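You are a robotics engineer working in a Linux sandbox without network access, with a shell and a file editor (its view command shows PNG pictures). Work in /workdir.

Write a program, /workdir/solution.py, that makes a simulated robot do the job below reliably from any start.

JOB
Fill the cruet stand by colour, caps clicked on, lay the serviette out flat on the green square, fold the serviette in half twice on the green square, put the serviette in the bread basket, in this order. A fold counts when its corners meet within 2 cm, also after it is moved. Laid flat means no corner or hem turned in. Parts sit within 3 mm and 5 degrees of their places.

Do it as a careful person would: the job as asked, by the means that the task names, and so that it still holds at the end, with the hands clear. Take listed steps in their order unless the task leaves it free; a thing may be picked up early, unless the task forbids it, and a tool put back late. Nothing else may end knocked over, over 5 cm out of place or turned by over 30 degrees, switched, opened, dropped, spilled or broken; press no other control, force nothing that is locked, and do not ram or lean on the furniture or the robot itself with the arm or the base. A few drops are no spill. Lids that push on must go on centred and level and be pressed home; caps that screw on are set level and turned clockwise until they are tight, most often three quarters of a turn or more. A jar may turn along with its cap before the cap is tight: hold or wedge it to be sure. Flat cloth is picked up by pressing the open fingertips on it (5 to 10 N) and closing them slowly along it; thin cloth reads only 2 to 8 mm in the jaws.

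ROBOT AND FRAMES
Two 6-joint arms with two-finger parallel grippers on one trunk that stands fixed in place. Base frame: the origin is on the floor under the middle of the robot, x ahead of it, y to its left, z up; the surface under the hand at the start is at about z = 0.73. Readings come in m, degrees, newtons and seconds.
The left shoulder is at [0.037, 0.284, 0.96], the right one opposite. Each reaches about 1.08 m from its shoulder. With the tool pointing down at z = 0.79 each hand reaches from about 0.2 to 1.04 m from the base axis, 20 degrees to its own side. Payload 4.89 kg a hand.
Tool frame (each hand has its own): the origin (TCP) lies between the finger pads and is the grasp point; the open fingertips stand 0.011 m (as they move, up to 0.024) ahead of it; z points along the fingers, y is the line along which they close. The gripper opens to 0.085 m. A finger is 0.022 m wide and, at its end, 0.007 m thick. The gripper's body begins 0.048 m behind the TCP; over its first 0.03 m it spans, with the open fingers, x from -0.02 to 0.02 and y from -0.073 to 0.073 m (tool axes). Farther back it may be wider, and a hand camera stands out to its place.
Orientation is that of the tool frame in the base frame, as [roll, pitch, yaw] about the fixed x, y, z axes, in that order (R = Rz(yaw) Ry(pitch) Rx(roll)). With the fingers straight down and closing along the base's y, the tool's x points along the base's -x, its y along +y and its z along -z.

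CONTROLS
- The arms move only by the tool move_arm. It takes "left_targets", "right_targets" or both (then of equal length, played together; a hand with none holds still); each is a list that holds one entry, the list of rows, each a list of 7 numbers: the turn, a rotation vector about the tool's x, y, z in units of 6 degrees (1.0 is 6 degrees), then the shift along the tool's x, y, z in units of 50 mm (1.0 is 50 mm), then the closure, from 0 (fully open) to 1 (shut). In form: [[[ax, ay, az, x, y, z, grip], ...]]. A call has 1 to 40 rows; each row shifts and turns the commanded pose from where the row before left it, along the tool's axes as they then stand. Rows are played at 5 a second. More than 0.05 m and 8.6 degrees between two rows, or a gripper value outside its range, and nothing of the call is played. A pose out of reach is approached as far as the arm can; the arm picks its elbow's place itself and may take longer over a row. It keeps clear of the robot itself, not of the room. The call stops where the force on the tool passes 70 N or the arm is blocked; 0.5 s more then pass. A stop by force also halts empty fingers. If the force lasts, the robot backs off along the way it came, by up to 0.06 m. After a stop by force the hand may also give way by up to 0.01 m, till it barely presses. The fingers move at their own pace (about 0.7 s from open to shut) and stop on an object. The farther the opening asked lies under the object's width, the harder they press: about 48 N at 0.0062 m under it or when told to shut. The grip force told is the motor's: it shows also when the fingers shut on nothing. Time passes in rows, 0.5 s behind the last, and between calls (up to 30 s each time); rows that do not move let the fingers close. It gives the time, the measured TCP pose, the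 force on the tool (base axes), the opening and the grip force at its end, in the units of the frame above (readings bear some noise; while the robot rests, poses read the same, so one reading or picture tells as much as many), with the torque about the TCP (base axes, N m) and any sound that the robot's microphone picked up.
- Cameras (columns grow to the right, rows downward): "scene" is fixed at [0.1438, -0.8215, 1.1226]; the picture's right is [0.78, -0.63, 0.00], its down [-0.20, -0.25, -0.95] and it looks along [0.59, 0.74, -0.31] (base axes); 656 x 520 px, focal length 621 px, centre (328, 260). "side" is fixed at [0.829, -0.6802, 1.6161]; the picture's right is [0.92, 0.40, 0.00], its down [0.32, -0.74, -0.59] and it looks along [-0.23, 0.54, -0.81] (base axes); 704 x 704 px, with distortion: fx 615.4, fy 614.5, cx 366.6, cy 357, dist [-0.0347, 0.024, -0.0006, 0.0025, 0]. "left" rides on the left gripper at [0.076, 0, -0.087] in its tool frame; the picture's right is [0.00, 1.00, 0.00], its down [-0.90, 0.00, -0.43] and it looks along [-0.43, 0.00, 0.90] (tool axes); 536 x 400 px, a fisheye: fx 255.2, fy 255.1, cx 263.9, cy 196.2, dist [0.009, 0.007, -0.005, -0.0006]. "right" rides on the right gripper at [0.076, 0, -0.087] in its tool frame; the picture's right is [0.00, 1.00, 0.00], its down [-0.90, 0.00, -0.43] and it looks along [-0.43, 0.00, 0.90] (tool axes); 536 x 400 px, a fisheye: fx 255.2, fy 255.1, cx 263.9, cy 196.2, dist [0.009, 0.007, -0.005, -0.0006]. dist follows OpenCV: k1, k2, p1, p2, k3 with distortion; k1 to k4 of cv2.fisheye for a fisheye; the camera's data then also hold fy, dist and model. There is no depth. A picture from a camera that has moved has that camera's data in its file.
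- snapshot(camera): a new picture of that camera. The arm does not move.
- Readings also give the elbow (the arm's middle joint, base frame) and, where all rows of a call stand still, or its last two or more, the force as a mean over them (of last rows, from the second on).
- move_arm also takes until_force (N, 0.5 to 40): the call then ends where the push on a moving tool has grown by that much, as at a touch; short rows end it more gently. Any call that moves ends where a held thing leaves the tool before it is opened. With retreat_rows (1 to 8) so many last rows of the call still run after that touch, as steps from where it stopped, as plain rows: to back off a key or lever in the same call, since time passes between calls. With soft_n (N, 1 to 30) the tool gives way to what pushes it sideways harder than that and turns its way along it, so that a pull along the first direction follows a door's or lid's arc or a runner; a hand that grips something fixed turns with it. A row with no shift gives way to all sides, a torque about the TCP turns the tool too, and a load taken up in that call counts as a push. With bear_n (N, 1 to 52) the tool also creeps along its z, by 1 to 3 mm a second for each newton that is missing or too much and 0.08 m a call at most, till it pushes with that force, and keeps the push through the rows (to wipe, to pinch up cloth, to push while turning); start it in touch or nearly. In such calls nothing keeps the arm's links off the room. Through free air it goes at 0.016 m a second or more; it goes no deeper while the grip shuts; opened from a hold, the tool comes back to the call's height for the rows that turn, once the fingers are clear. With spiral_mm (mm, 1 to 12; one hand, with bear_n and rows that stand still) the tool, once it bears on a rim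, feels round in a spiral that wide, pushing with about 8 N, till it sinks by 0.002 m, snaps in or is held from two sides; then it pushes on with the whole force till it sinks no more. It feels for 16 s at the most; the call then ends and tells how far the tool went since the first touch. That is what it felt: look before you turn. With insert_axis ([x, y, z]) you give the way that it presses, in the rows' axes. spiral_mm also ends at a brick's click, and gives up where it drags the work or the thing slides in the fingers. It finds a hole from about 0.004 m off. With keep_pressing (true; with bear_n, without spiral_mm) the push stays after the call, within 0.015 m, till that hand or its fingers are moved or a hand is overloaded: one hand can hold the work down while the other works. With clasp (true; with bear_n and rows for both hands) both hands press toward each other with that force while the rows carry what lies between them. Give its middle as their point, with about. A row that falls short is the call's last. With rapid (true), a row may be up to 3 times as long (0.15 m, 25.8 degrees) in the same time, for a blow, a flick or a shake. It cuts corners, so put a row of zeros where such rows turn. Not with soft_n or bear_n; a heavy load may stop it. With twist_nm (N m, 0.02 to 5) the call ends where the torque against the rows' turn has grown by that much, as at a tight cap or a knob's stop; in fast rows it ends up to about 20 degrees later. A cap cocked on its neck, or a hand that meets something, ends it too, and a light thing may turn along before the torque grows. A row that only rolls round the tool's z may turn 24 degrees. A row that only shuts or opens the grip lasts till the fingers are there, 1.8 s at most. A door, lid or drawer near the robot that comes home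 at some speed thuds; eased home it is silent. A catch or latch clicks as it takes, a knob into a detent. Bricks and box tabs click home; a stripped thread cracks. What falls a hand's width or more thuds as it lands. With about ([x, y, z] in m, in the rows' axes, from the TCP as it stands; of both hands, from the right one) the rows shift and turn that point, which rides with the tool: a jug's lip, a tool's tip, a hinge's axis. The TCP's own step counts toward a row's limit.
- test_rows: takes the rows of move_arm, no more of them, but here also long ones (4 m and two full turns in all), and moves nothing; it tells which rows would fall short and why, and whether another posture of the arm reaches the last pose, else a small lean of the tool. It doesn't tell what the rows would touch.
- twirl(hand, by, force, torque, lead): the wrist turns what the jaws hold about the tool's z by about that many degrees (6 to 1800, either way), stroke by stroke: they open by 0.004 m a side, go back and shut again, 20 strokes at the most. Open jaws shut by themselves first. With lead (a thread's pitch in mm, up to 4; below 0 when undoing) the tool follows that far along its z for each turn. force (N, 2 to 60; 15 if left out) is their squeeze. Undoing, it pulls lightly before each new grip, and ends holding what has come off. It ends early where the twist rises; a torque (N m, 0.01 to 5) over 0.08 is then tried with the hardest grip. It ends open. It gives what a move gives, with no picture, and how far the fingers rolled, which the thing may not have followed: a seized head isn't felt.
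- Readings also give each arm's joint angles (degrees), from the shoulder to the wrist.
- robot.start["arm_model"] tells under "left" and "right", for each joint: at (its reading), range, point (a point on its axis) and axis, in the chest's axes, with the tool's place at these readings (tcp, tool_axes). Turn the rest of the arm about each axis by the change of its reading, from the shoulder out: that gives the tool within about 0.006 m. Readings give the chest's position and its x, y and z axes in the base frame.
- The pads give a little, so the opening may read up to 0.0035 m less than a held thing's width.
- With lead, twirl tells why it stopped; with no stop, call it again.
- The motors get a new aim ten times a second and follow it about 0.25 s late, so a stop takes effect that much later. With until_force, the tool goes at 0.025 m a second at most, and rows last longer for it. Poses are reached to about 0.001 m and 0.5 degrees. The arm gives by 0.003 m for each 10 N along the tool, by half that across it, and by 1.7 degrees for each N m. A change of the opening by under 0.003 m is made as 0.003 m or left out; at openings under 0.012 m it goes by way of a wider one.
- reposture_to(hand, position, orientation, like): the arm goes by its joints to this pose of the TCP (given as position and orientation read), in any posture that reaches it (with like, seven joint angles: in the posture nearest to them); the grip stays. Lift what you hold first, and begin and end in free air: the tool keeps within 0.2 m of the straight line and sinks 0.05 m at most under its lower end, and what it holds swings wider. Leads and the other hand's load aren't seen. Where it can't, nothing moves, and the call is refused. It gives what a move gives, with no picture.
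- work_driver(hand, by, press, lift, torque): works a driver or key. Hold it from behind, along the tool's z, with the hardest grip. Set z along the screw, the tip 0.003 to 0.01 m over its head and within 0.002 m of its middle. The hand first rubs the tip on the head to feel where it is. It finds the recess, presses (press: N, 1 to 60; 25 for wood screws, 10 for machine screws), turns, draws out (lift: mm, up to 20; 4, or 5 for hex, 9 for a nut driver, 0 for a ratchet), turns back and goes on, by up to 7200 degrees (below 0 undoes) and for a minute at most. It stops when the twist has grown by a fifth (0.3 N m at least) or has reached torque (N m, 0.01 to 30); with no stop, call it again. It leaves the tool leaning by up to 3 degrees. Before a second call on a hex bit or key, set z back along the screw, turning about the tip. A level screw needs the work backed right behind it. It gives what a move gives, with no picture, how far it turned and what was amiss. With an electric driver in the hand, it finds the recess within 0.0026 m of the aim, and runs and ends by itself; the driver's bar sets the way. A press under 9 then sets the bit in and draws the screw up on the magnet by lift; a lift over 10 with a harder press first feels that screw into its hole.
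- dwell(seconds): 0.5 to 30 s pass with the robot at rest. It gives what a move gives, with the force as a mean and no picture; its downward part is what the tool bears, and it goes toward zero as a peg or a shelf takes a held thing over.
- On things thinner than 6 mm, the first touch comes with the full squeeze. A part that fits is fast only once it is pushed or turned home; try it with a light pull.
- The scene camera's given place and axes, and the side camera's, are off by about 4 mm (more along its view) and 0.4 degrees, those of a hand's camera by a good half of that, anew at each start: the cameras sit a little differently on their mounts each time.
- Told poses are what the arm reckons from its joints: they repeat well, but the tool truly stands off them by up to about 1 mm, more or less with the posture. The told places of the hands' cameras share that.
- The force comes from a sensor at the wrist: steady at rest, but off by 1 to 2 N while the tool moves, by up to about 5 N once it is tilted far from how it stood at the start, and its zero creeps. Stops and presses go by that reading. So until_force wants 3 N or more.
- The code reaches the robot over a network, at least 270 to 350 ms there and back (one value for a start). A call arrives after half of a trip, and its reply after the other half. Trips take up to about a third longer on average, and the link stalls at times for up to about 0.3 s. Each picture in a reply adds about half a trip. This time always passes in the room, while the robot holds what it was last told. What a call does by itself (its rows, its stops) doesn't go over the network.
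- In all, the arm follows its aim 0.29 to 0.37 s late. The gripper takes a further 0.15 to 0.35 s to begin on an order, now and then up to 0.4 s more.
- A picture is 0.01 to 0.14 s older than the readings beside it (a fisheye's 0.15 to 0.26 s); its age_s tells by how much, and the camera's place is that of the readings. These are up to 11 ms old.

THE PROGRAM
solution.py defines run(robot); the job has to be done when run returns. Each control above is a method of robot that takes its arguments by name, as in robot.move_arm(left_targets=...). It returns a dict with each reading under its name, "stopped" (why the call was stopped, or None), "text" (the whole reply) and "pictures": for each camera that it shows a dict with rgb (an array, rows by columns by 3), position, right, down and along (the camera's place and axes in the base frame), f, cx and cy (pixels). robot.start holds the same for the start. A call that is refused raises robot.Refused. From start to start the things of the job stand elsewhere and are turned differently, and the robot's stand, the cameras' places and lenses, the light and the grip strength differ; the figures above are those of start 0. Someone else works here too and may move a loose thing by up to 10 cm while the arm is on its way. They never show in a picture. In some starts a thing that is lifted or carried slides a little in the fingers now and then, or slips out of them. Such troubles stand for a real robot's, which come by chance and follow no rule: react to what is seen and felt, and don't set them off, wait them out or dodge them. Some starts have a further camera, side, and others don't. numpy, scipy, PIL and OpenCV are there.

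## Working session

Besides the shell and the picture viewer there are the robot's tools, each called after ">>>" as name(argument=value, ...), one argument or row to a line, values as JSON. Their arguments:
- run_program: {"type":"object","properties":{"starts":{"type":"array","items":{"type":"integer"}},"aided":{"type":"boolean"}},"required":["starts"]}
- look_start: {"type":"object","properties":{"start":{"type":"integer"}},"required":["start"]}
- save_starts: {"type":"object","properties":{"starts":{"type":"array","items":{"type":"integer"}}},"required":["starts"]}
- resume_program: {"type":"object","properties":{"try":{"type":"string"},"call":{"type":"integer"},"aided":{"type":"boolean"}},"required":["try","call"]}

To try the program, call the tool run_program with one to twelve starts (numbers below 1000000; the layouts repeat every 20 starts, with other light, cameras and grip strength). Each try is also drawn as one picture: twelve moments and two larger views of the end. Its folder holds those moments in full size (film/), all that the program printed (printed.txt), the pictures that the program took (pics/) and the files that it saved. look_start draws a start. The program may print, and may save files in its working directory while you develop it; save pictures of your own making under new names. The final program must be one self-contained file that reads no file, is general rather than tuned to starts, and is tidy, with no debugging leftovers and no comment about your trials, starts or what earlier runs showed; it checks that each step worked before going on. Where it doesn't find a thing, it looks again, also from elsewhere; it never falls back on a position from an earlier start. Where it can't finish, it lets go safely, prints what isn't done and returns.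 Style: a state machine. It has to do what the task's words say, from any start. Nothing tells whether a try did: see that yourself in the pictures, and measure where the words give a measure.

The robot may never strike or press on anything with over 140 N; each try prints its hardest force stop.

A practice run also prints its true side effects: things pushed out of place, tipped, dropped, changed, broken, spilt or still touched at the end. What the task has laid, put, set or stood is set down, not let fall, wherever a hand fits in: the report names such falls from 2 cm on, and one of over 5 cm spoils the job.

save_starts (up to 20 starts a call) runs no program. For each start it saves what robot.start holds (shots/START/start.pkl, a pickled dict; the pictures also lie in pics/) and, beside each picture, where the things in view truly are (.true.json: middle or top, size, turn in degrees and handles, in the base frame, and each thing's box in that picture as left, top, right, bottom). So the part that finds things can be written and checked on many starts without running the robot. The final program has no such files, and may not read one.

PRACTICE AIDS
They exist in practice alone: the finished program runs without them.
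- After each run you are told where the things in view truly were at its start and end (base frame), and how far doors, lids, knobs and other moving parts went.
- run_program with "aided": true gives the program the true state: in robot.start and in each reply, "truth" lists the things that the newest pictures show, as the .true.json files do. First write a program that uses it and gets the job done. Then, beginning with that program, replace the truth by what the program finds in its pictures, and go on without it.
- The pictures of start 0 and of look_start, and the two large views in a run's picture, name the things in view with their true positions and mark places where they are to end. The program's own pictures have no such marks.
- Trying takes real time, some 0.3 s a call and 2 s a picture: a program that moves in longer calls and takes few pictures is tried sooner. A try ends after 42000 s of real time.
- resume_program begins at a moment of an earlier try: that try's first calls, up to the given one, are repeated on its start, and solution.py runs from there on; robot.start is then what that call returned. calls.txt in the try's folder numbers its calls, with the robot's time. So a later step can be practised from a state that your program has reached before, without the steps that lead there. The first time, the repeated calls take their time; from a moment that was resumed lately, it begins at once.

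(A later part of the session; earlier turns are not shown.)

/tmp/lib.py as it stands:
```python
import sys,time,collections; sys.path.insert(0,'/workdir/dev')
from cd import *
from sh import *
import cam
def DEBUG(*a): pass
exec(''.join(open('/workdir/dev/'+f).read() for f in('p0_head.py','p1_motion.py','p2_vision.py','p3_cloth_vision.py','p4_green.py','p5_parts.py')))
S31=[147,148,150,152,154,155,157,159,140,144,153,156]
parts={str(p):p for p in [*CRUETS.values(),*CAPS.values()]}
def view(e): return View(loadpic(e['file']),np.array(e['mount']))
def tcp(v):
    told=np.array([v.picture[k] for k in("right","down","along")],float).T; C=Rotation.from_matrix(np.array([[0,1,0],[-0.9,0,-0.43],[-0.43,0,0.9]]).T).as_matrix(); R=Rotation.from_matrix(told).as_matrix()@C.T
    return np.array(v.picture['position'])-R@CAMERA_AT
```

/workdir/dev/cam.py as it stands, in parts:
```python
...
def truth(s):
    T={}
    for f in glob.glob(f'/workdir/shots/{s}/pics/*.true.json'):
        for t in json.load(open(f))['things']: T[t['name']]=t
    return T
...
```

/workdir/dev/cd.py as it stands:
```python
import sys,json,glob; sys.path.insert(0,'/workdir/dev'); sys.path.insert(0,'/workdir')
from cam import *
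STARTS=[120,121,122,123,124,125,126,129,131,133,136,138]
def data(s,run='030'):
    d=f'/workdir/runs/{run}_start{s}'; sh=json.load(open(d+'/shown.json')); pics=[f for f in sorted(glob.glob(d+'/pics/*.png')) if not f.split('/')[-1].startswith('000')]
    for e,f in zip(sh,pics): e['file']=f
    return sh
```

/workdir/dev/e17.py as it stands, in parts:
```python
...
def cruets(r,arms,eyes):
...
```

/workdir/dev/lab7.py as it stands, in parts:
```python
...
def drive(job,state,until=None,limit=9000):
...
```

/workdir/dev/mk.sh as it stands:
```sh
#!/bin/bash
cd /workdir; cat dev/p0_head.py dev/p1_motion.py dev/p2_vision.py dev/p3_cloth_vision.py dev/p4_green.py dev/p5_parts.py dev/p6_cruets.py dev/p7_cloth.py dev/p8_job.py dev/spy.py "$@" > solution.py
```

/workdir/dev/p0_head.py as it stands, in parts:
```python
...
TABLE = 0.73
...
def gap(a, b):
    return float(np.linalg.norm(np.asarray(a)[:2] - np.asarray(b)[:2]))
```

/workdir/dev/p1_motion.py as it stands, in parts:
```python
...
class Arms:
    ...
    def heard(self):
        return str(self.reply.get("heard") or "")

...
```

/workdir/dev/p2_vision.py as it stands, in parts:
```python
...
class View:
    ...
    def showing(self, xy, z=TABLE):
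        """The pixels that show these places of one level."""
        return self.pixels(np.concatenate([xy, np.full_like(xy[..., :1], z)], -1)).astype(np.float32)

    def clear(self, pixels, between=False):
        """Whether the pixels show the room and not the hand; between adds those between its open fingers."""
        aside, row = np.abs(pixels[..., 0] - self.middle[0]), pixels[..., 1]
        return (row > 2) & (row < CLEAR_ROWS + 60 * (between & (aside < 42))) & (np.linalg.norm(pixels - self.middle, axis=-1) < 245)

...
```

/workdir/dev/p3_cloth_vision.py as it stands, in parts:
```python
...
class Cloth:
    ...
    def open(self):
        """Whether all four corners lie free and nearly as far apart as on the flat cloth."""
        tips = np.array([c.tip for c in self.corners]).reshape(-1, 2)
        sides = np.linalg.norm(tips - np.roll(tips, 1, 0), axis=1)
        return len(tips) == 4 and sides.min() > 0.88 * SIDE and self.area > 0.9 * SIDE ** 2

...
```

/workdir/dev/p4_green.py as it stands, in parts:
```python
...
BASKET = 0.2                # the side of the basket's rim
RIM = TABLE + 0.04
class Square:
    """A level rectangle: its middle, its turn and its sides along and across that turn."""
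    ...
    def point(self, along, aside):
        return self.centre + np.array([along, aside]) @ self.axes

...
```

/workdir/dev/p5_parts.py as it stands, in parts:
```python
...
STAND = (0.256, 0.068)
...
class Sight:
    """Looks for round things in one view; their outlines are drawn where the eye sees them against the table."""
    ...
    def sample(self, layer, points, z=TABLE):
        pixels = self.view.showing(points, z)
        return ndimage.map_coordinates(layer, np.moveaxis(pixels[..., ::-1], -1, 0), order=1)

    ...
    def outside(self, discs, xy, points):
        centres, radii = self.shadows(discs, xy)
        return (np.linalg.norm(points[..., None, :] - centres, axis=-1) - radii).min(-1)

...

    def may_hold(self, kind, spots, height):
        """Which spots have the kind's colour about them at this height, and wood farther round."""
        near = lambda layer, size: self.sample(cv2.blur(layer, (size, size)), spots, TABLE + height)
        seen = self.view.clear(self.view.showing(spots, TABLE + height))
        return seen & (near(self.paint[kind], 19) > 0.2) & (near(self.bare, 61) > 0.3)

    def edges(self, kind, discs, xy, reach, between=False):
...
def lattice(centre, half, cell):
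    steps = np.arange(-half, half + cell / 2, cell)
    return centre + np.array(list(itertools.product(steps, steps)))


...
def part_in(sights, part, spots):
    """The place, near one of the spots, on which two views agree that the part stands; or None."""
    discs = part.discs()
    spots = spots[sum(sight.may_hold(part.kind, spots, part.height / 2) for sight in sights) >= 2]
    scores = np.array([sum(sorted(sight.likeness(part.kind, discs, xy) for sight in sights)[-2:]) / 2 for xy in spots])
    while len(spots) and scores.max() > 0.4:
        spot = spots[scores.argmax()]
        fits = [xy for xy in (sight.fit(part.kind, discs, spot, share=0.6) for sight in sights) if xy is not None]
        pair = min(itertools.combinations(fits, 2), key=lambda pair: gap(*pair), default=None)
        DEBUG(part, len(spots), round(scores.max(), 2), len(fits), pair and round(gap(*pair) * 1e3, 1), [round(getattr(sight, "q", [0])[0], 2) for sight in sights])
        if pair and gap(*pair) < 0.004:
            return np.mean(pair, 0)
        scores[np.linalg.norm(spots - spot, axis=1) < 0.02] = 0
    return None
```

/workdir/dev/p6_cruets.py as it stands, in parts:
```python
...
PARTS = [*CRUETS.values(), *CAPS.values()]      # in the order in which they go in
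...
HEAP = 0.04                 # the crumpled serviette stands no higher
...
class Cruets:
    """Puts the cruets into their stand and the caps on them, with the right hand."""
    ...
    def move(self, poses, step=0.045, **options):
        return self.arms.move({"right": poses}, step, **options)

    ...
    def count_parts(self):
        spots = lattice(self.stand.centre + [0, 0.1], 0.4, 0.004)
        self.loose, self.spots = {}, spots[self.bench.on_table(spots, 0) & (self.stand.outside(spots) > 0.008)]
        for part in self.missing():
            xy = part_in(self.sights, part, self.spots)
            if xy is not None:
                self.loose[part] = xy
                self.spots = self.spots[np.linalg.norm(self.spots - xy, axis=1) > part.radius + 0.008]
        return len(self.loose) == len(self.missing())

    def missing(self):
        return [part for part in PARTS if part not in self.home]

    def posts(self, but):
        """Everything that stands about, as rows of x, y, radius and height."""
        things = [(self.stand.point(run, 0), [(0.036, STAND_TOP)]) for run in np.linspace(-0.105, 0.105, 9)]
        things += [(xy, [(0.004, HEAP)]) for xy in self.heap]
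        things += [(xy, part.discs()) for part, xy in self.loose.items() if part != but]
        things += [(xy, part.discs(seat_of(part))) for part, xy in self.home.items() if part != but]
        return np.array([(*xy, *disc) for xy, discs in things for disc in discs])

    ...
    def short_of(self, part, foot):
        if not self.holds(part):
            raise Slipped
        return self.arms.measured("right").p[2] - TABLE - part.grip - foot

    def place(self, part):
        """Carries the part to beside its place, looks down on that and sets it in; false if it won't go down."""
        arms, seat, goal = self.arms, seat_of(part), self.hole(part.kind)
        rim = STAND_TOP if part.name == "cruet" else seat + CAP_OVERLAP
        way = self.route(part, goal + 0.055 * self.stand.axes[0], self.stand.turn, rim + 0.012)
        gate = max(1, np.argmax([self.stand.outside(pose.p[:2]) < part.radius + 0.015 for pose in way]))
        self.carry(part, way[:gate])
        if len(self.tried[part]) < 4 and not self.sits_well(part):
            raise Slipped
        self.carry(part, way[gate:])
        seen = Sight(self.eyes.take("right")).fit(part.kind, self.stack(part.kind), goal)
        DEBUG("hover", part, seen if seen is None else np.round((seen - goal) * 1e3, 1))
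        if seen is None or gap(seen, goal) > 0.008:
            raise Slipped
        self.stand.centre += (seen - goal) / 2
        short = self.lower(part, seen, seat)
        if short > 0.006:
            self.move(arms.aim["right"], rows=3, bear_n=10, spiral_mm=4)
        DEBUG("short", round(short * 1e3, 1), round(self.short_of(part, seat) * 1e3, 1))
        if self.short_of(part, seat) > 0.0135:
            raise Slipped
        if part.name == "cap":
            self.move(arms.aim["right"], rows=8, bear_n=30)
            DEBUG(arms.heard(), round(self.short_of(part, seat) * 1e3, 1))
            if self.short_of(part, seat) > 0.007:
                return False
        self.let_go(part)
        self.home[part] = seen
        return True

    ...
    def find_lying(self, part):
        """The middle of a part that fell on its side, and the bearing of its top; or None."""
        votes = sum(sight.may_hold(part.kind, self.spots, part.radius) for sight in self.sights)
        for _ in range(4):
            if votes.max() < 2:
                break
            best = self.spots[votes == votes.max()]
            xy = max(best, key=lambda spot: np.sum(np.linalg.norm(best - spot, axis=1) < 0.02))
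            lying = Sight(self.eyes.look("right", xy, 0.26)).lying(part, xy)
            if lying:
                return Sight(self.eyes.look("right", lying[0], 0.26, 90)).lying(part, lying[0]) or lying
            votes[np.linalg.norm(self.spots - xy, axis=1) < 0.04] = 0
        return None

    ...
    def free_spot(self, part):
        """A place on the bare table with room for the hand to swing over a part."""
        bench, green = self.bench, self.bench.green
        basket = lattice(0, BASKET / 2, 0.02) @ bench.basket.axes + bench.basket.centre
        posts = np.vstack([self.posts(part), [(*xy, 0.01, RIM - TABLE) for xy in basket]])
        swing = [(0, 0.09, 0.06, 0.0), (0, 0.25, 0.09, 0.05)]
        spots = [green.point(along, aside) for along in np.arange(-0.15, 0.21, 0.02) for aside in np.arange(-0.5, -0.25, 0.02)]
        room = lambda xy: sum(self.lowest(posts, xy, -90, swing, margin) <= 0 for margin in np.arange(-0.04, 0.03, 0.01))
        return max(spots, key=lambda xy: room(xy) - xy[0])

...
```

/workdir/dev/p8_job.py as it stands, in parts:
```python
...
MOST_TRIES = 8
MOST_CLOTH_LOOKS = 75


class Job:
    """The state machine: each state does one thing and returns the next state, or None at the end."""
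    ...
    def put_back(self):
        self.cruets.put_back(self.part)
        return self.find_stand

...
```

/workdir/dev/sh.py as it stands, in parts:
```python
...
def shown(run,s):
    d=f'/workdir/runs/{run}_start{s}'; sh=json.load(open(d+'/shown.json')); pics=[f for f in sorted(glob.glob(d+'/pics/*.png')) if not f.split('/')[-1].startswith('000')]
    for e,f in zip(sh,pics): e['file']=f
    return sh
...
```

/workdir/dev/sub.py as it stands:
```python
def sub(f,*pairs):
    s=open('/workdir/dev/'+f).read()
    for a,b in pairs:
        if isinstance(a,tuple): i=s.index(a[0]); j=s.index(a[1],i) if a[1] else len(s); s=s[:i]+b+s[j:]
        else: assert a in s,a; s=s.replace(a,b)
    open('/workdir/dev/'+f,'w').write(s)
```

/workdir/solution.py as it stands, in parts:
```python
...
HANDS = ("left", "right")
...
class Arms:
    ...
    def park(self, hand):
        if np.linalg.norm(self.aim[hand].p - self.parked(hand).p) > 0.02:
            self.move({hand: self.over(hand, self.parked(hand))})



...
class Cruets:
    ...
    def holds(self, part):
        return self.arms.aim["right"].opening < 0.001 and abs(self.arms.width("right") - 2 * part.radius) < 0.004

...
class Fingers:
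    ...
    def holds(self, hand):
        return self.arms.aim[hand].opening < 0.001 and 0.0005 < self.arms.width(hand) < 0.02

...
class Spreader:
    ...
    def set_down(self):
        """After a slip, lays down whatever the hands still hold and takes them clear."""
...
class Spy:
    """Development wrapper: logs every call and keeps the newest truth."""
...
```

```bash
cd /workdir; python3 - <<'E'
import sys; sys.path.insert(0,'dev')
from sub import sub
sub('p5_parts.py',
('''    def may_hold(self, kind, spots, height):
        """Which spots have the kind's colour about them at this height, and wood farther round."""
        near = lambda layer, size: self.sample(cv2.blur(layer, (size, size)), spots, TABLE + height)
        seen = self.view.clear(self.view.showing(spots, TABLE + height))
        return seen & (near(self.paint[kind], 19) > 0.2) & (near(self.bare, 61) > 0.3)
''','''    def painted(self, kind, spots, height):
        """From 0 to 1: how much of the kind's colour lies about each spot at this height, with wood farther round."""
        near = lambda layer, size: self.sample(cv2.blur(layer, (size, size)), spots, TABLE + height)
        seen = self.view.clear(self.view.showing(spots, TABLE + height))
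        return near(self.paint[kind], 19) * (seen & (near(self.bare, 61) > 0.3))
'''),
('''    """The place, near one of the spots, on which two views agree that the part stands; or None."""''',
 '''    """The likeness and the place, near one of the spots, on which two views agree that the part stands; or None."""'''),
('sight.may_hold(part.kind, spots, part.height / 2) for','sight.painted(part.kind, spots, part.height / 2) > 0.2 for'),
('            return np.mean(pair, 0)\n','            return scores.max(), np.mean(pair, 0)\n'))
sub('p6_cruets.py',
(('        for part in self.missing():\n            xy = part_in','        return len(self.loose) == len(self.missing())'),
'''        finds = {part: part_in(self.sights, part, self.spots) for part in self.missing()}
        while any(finds.values()):
            part = max(filter(finds.get, finds), key=lambda found: finds[found][0])
            xy = self.loose[part] = finds.pop(part)[1]
            self.spots = self.spots[np.linalg.norm(self.spots - xy, axis=1) > part.radius + 0.008]
            for rival, find in finds.items():
                if find and gap(find[1], xy) < part.radius + 0.008:
                    finds[rival] = part_in(self.sights, rival, self.spots)
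'''),
('''        things += [(xy, [(0.004, HEAP)]) for xy in self.heap]
''','''        things += [(xy, [(0.004, HEAP)]) for xy in self.heap]
        things += [(self.bench.basket.point(*place), [(0.01, RIM - TABLE)]) for place in lattice(0, BASKET / 2 - 0.01, 0.018)]
'''),
('''        if part.name == "cap":
            self.move(arms.aim["right"], rows=8, bear_n=30)
            DEBUG(arms.heard(), round(self.short_of(part, seat) * 1e3, 1))
            if self.short_of(part, seat) > 0.007:
                return False
''','''        if part.name == "cap":
            if self.short_of(part, seat) > 0.006:
                return False
            self.move(arms.aim["right"], rows=8, bear_n=30)
            DEBUG(arms.heard(), round(self.short_of(part, seat) * 1e3, 1))
'''),
(('        votes = sum(sight.may_hold','            lying = Sight('),
'''        shares = np.sort([sight.painted(part.kind, self.spots, part.radius) for sight in self.sights], 0)[-2]
        for _ in range(5):
            if shares.max() < 0.2:
                break
            xy = self.spots[shares.argmax()]
'''),
('            votes[np.linalg.norm','            shares[np.linalg.norm'),
('''        bench, green = self.bench, self.bench.green
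        basket = lattice(0, BASKET / 2, 0.02) @ bench.basket.axes + bench.basket.centre
        posts = np.vstack([self.posts(part), [(*xy, 0.01, RIM - TABLE) for xy in basket]])
''','''        green, posts = self.bench.green, self.posts(part)
'''))
E
cat > /tmp/t1.py <<'E'
exec(open('/tmp/lib.py').read())
exec(open('/workdir/dev/p6_cruets.py').read())
from multiprocessing import Pool
class B: pass
def job(s):
    sh=shown('032',s); out=[]
    groups=[]; prev=None
    for e in sh:
        if e['state']=='take_stock':
            if prev!='take_stock': groups.append([])
            groups[-1].append(e)
        prev=e['state']
    for g in groups[:4]:
        T=g[-1]['truth']; st=T['cruet stand']
        C=Cruets.__new__(Cruets); C.stand=Square(st['centre'][:2],st['yaw'],STAND); C.bench=B(); ex=st['centre'][0]-0.23+0.0
        gx=0.7 if st['centre'][0]>0.65 else 0.6
        C.bench.on_table=lambda p,m:p[...,0]>gx-0.23+m
        C.home={p:None for p in PARTS if C.stand.outside(np.array(T[str(p)]['centre'][:2]))<0}
        for n in range(3,len(g)+1):
            C.sights=[Sight(view(e)) for e in g[:n]]
            if C.count_parts(): break
        line=f'{s} n{n} '
        for p in C.missing():
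            t=T[str(p)]; 
            if p in C.loose:
                e=gap(C.loose[p],t['centre'])*1e3
                if e>2 or t['tilt']>5: line+=f"[{p} tilt{t['tilt']} err{e:.1f}] "
            else:
                shares=np.sort([x.painted(p.kind,C.spots,p.radius) for x in C.sights],0)[-2]; r=[]
                for k in range(5):
                    xy=C.spots[shares.argmax()]; r.append((round(float(shares.max()),2),round(gap(xy,t['centre'])*1e3))); shares[np.linalg.norm(C.spots-xy,axis=1)<0.04]=0
                line+=f"[{p} tilt{t['tilt']} none {r}] "
        out.append(line)
    return out
with Pool(8) as P:
    for o in P.map(job,range(160,168)): print('\n'.join(o))
E
nproc; time python3 /tmp/t1.py
```

```text
2
160 n3 [pepper cruet tilt91 err349.7] 
160 n7 [pepper cruet tilt91 none [(1.0, 489), (1.0, 497), (1.0, 5), (0.83, 499), (0.73, 475)]] [pepper cap tilt180 err2.0] 
160 n7 [pepper cruet tilt91 none [(1.0, 499), (1.0, 0), (0.99, 485), (0.76, 475), (0.68, 319)]] [pepper cap tilt180 err0.9] 
160 n7 [pepper cruet tilt91 none [(1.0, 494), (1.0, 0), (0.99, 483), (0.85, 500), (0.75, 477)]] [pepper cap tilt90 none [(1.0, 135), (1.0, 100), (1.0, 586), (0.83, 86), (0.74, 267)]] 
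161 n3 [vinegar cruet tilt0 err15.2] [salt cruet tilt91 err104.4] 
161 n7 [salt cruet tilt0 err2.2] 
161 n7 [salt cruet tilt0 err2.3] [salt cap tilt0 err2.0] 
161 n7 [salt cruet tilt0 err2.2] 
162 n3 [salt cruet tilt91 err258.4] 
162 n3 [salt cap tilt180 err2.5] 
163 n3 [salt cruet tilt90 err261.6] 
163 n7 [salt cap tilt89 none [(0.72, 3), (0.1, 42), (0.01, 40), (0.0, 334), (0.0, 636)]] 
163 n7 [salt cap tilt38 none [(0.9, 4), (0.0, 339), (0.0, 701), (0.0, 701), (0.0, 701)]] 
164 n3 [oil cruet tilt90 err396.4] 
164 n4 [oil cap tilt175 err1.9] 
165 n3 [vinegar cruet tilt0 err7.5] [salt cruet tilt91 err209.3] 
165 n3 [salt cap tilt180 err1.8] 
165 n3 [salt cap tilt180 err0.2] 
165 n3 [salt cap tilt180 err1.7] 
166 n3 [oil cruet tilt90 err372.3] [pepper cap tilt0 err54.4] 
167 n3 [pepper cruet tilt91 err274.8] 
167 n7 [pepper cruet tilt91 none [(1.0, 448), (1.0, 10), (0.88, 579), (0.7, 446), (0.67, 272)]] [pepper cap tilt180 err1.0] 
167 n7 [vinegar cruet tilt0 err2.2] [pepper cruet tilt91 none [(1.0, 446), (1.0, 10), (0.88, 577), (0.69, 431), (0.65, 235)]] [salt cap tilt0 err2.5] [pepper cap tilt110 none [(1.0, 121), (1.0, 439), (0.86, 205), (0.69, 3), (0.64, 386)]] 
real	8m32.663s
user	15m47.997s
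sys	0m1.985s
```

```bash
cd /workdir; python3 - <<'E'
import sys; sys.path.insert(0,'dev')
from sub import sub
s=open('dev/p8_job.py').read()
if 'def give_up' not in s:
    s=s.rstrip('\n')+'''

    def give_up(self, reason):
        """Sets down what the hands hold and tells what is left to do."""
        left = [f"the {part} is not in its place" for part in self.cruets.missing()]
        left += [f"the serviette is not {stage}" for layers, stage in CLOTH_STAGES if self.layers < layers]
        print(f"Stopped, as {reason}. Not done: {'; '.join(left)}.")
        if self.cruets.missing() and self.part in self.cruets.loose and self.cruets.holds(self.part):
            self.cruets.put_back(self.part)
        elif not self.cruets.missing() and any(map(self.bench.fingers.holds, HANDS)):
            self.spreader.set_down()


def run(robot):
    job = Job(robot)
    state = job.survey
    try:
        while state:
            state = state()
        print("Done: the stand is filled and the folded serviette lies in the basket.")
    except (Stuck, robot.Refused) as reason:
        job.give_up(reason)
    for hand in HANDS:
        job.arms.park(hand)

'''
    s=s.replace('MOST_CLOTH_LOOKS = 75\n','MOST_CLOTH_LOOKS = 75\nCLOTH_STAGES = ((1, "laid flat on the green square"), (2, "folded once"), (4, "folded twice"), (np.inf, "in the basket"))\n')
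    open('dev/p8_job.py','w').write(s)
E
cat > dev/e20.py <<'E'
def run(robot):
    r=Spy(robot); job=Job(r); res=drive(job,job.survey,limit=LIMIT)
    if res=='ok':
        for h in HANDS: job.arms.park(h)
    t=r.truth.get('serviette'); C=np.array(t['own_corners'])
    print(res,'layers',job.layers,'spread',round(max(np.linalg.norm(a-b) for a in C for b in C)*1e3),''.join(STORY),round(r.clock),round(time.time()-r.t0))
LIMIT=6600
E
dev/mk.sh dev/lab7.py dev/e20.py; python3 -c "import ast;ast.parse(open('solution.py').read())"; python3 -m pyflakes solution.py 2>&1 | head; tail -30 dev/fake2.py
```

```text
python3.13: No module named pyflakes
"""Kinematic stand-in with a flat painted world, for catching coding errors."""
import sys; sys.path.insert(0,'/workdir/dev'); sys.path.insert(0,'/workdir')
from fake import *
import solution as S
class Fake2(Fake):
    def __init__(s,k):
        super().__init__(k); s.tr=truth(k); s.G=np.array(s.tr['green square']['top'][:2]); s.cloth=(s.G+[0,-0.25],20,(0.296,0.25)); s.pinches=0; [t.update(lies_open=1.0) for t in s.start['truth'] if t['name']=='serviette']
    def move_arm(s,**k):
        r=super().move_arm(**k)
        for h in('left','right'): r[h+'_ft_force']=[0,0,k.get('bear_n',0)]
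        if k.get('bear_n')==4 and len(list(k.values())[0][0])>=4 and abs(list(k.values())[0][0][0][3])>0.01: s.cloth=(s.G+[0,-0.01],2,s.cloth[2])
        if k.get('bear_n',0)>=6:
            s.pinches+=1
            s.cloth=[s.cloth,(s.G+[0,-0.1],2,(0.296,0.296)),(s.G+[0,-0.1],8,(0.296,0.296)),(s.G+[0,-0.08],0,(0.29,0.145)),(s.G+[0,-0.08],0,(0.29,0.145)),(s.G+[-0.04,-0.08],0,(0.145,0.145)),(s.G+[-0.04,-0.08],0,(0.145,0.145)),(np.array(s.tr['basket']['top'][:2]),0,(0.145,0.145))][min(s.pinches,7)]
        return r
    def snapshot(s,camera):
        if camera not in s.T: return dict(s.rep,pictures={camera:s.start["pictures"][camera]},text="")
        p=dict(s.start['pictures'][camera]); P,R=s.T[camera]
        p['position']=(P+R@np.array([0.076,0,-0.087])).tolist(); p['right']=(R@[0,1,0]).tolist(); p['down']=(R@[-0.9,0,-0.43]).tolist(); p['along']=(R@[-0.43,0,0.9]).tolist()
        v=S.View(p); uv=np.moveaxis(np.indices((400,536)),0,-1)[...,::-1].astype(float); xy=v.points(uv,0.73)
        wood=np.array([170,134,97.]); im=np.tile(wood,(400,536,1))
        col=lambda a,b,v:wood*np.exp([v-a,v,v+b])
        im[np.abs(xy-s.G).max(-1)<0.19]=col(0.53,0.15,0)
        c,t,sz=s.cloth; q=(xy-c)@np.array([S.heading(t),S.heading(t+90)]).T+np.array(sz)/2; m=((q>0)&(q<sz)).all(-1)
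        im[m]=col(0.1,-0.5,0.3); w=(np.abs((q-0.023+0.0195)%0.039-0.0195)<0.004).any(-1); im[m&w]=col(0.2,0.15,0.4)
        p['rgb']=np.clip(cv2.GaussianBlur(im,(0,0),0.8),0,255).astype(np.uint8)
        return dict(s.rep,pictures={camera:p},text='')
if __name__=='__main__':
    import os; os.makedirs('/tmp/w',exist_ok=True); os.chdir('/tmp/w')
    S.run(Fake2(int(sys.argv[1])))
```

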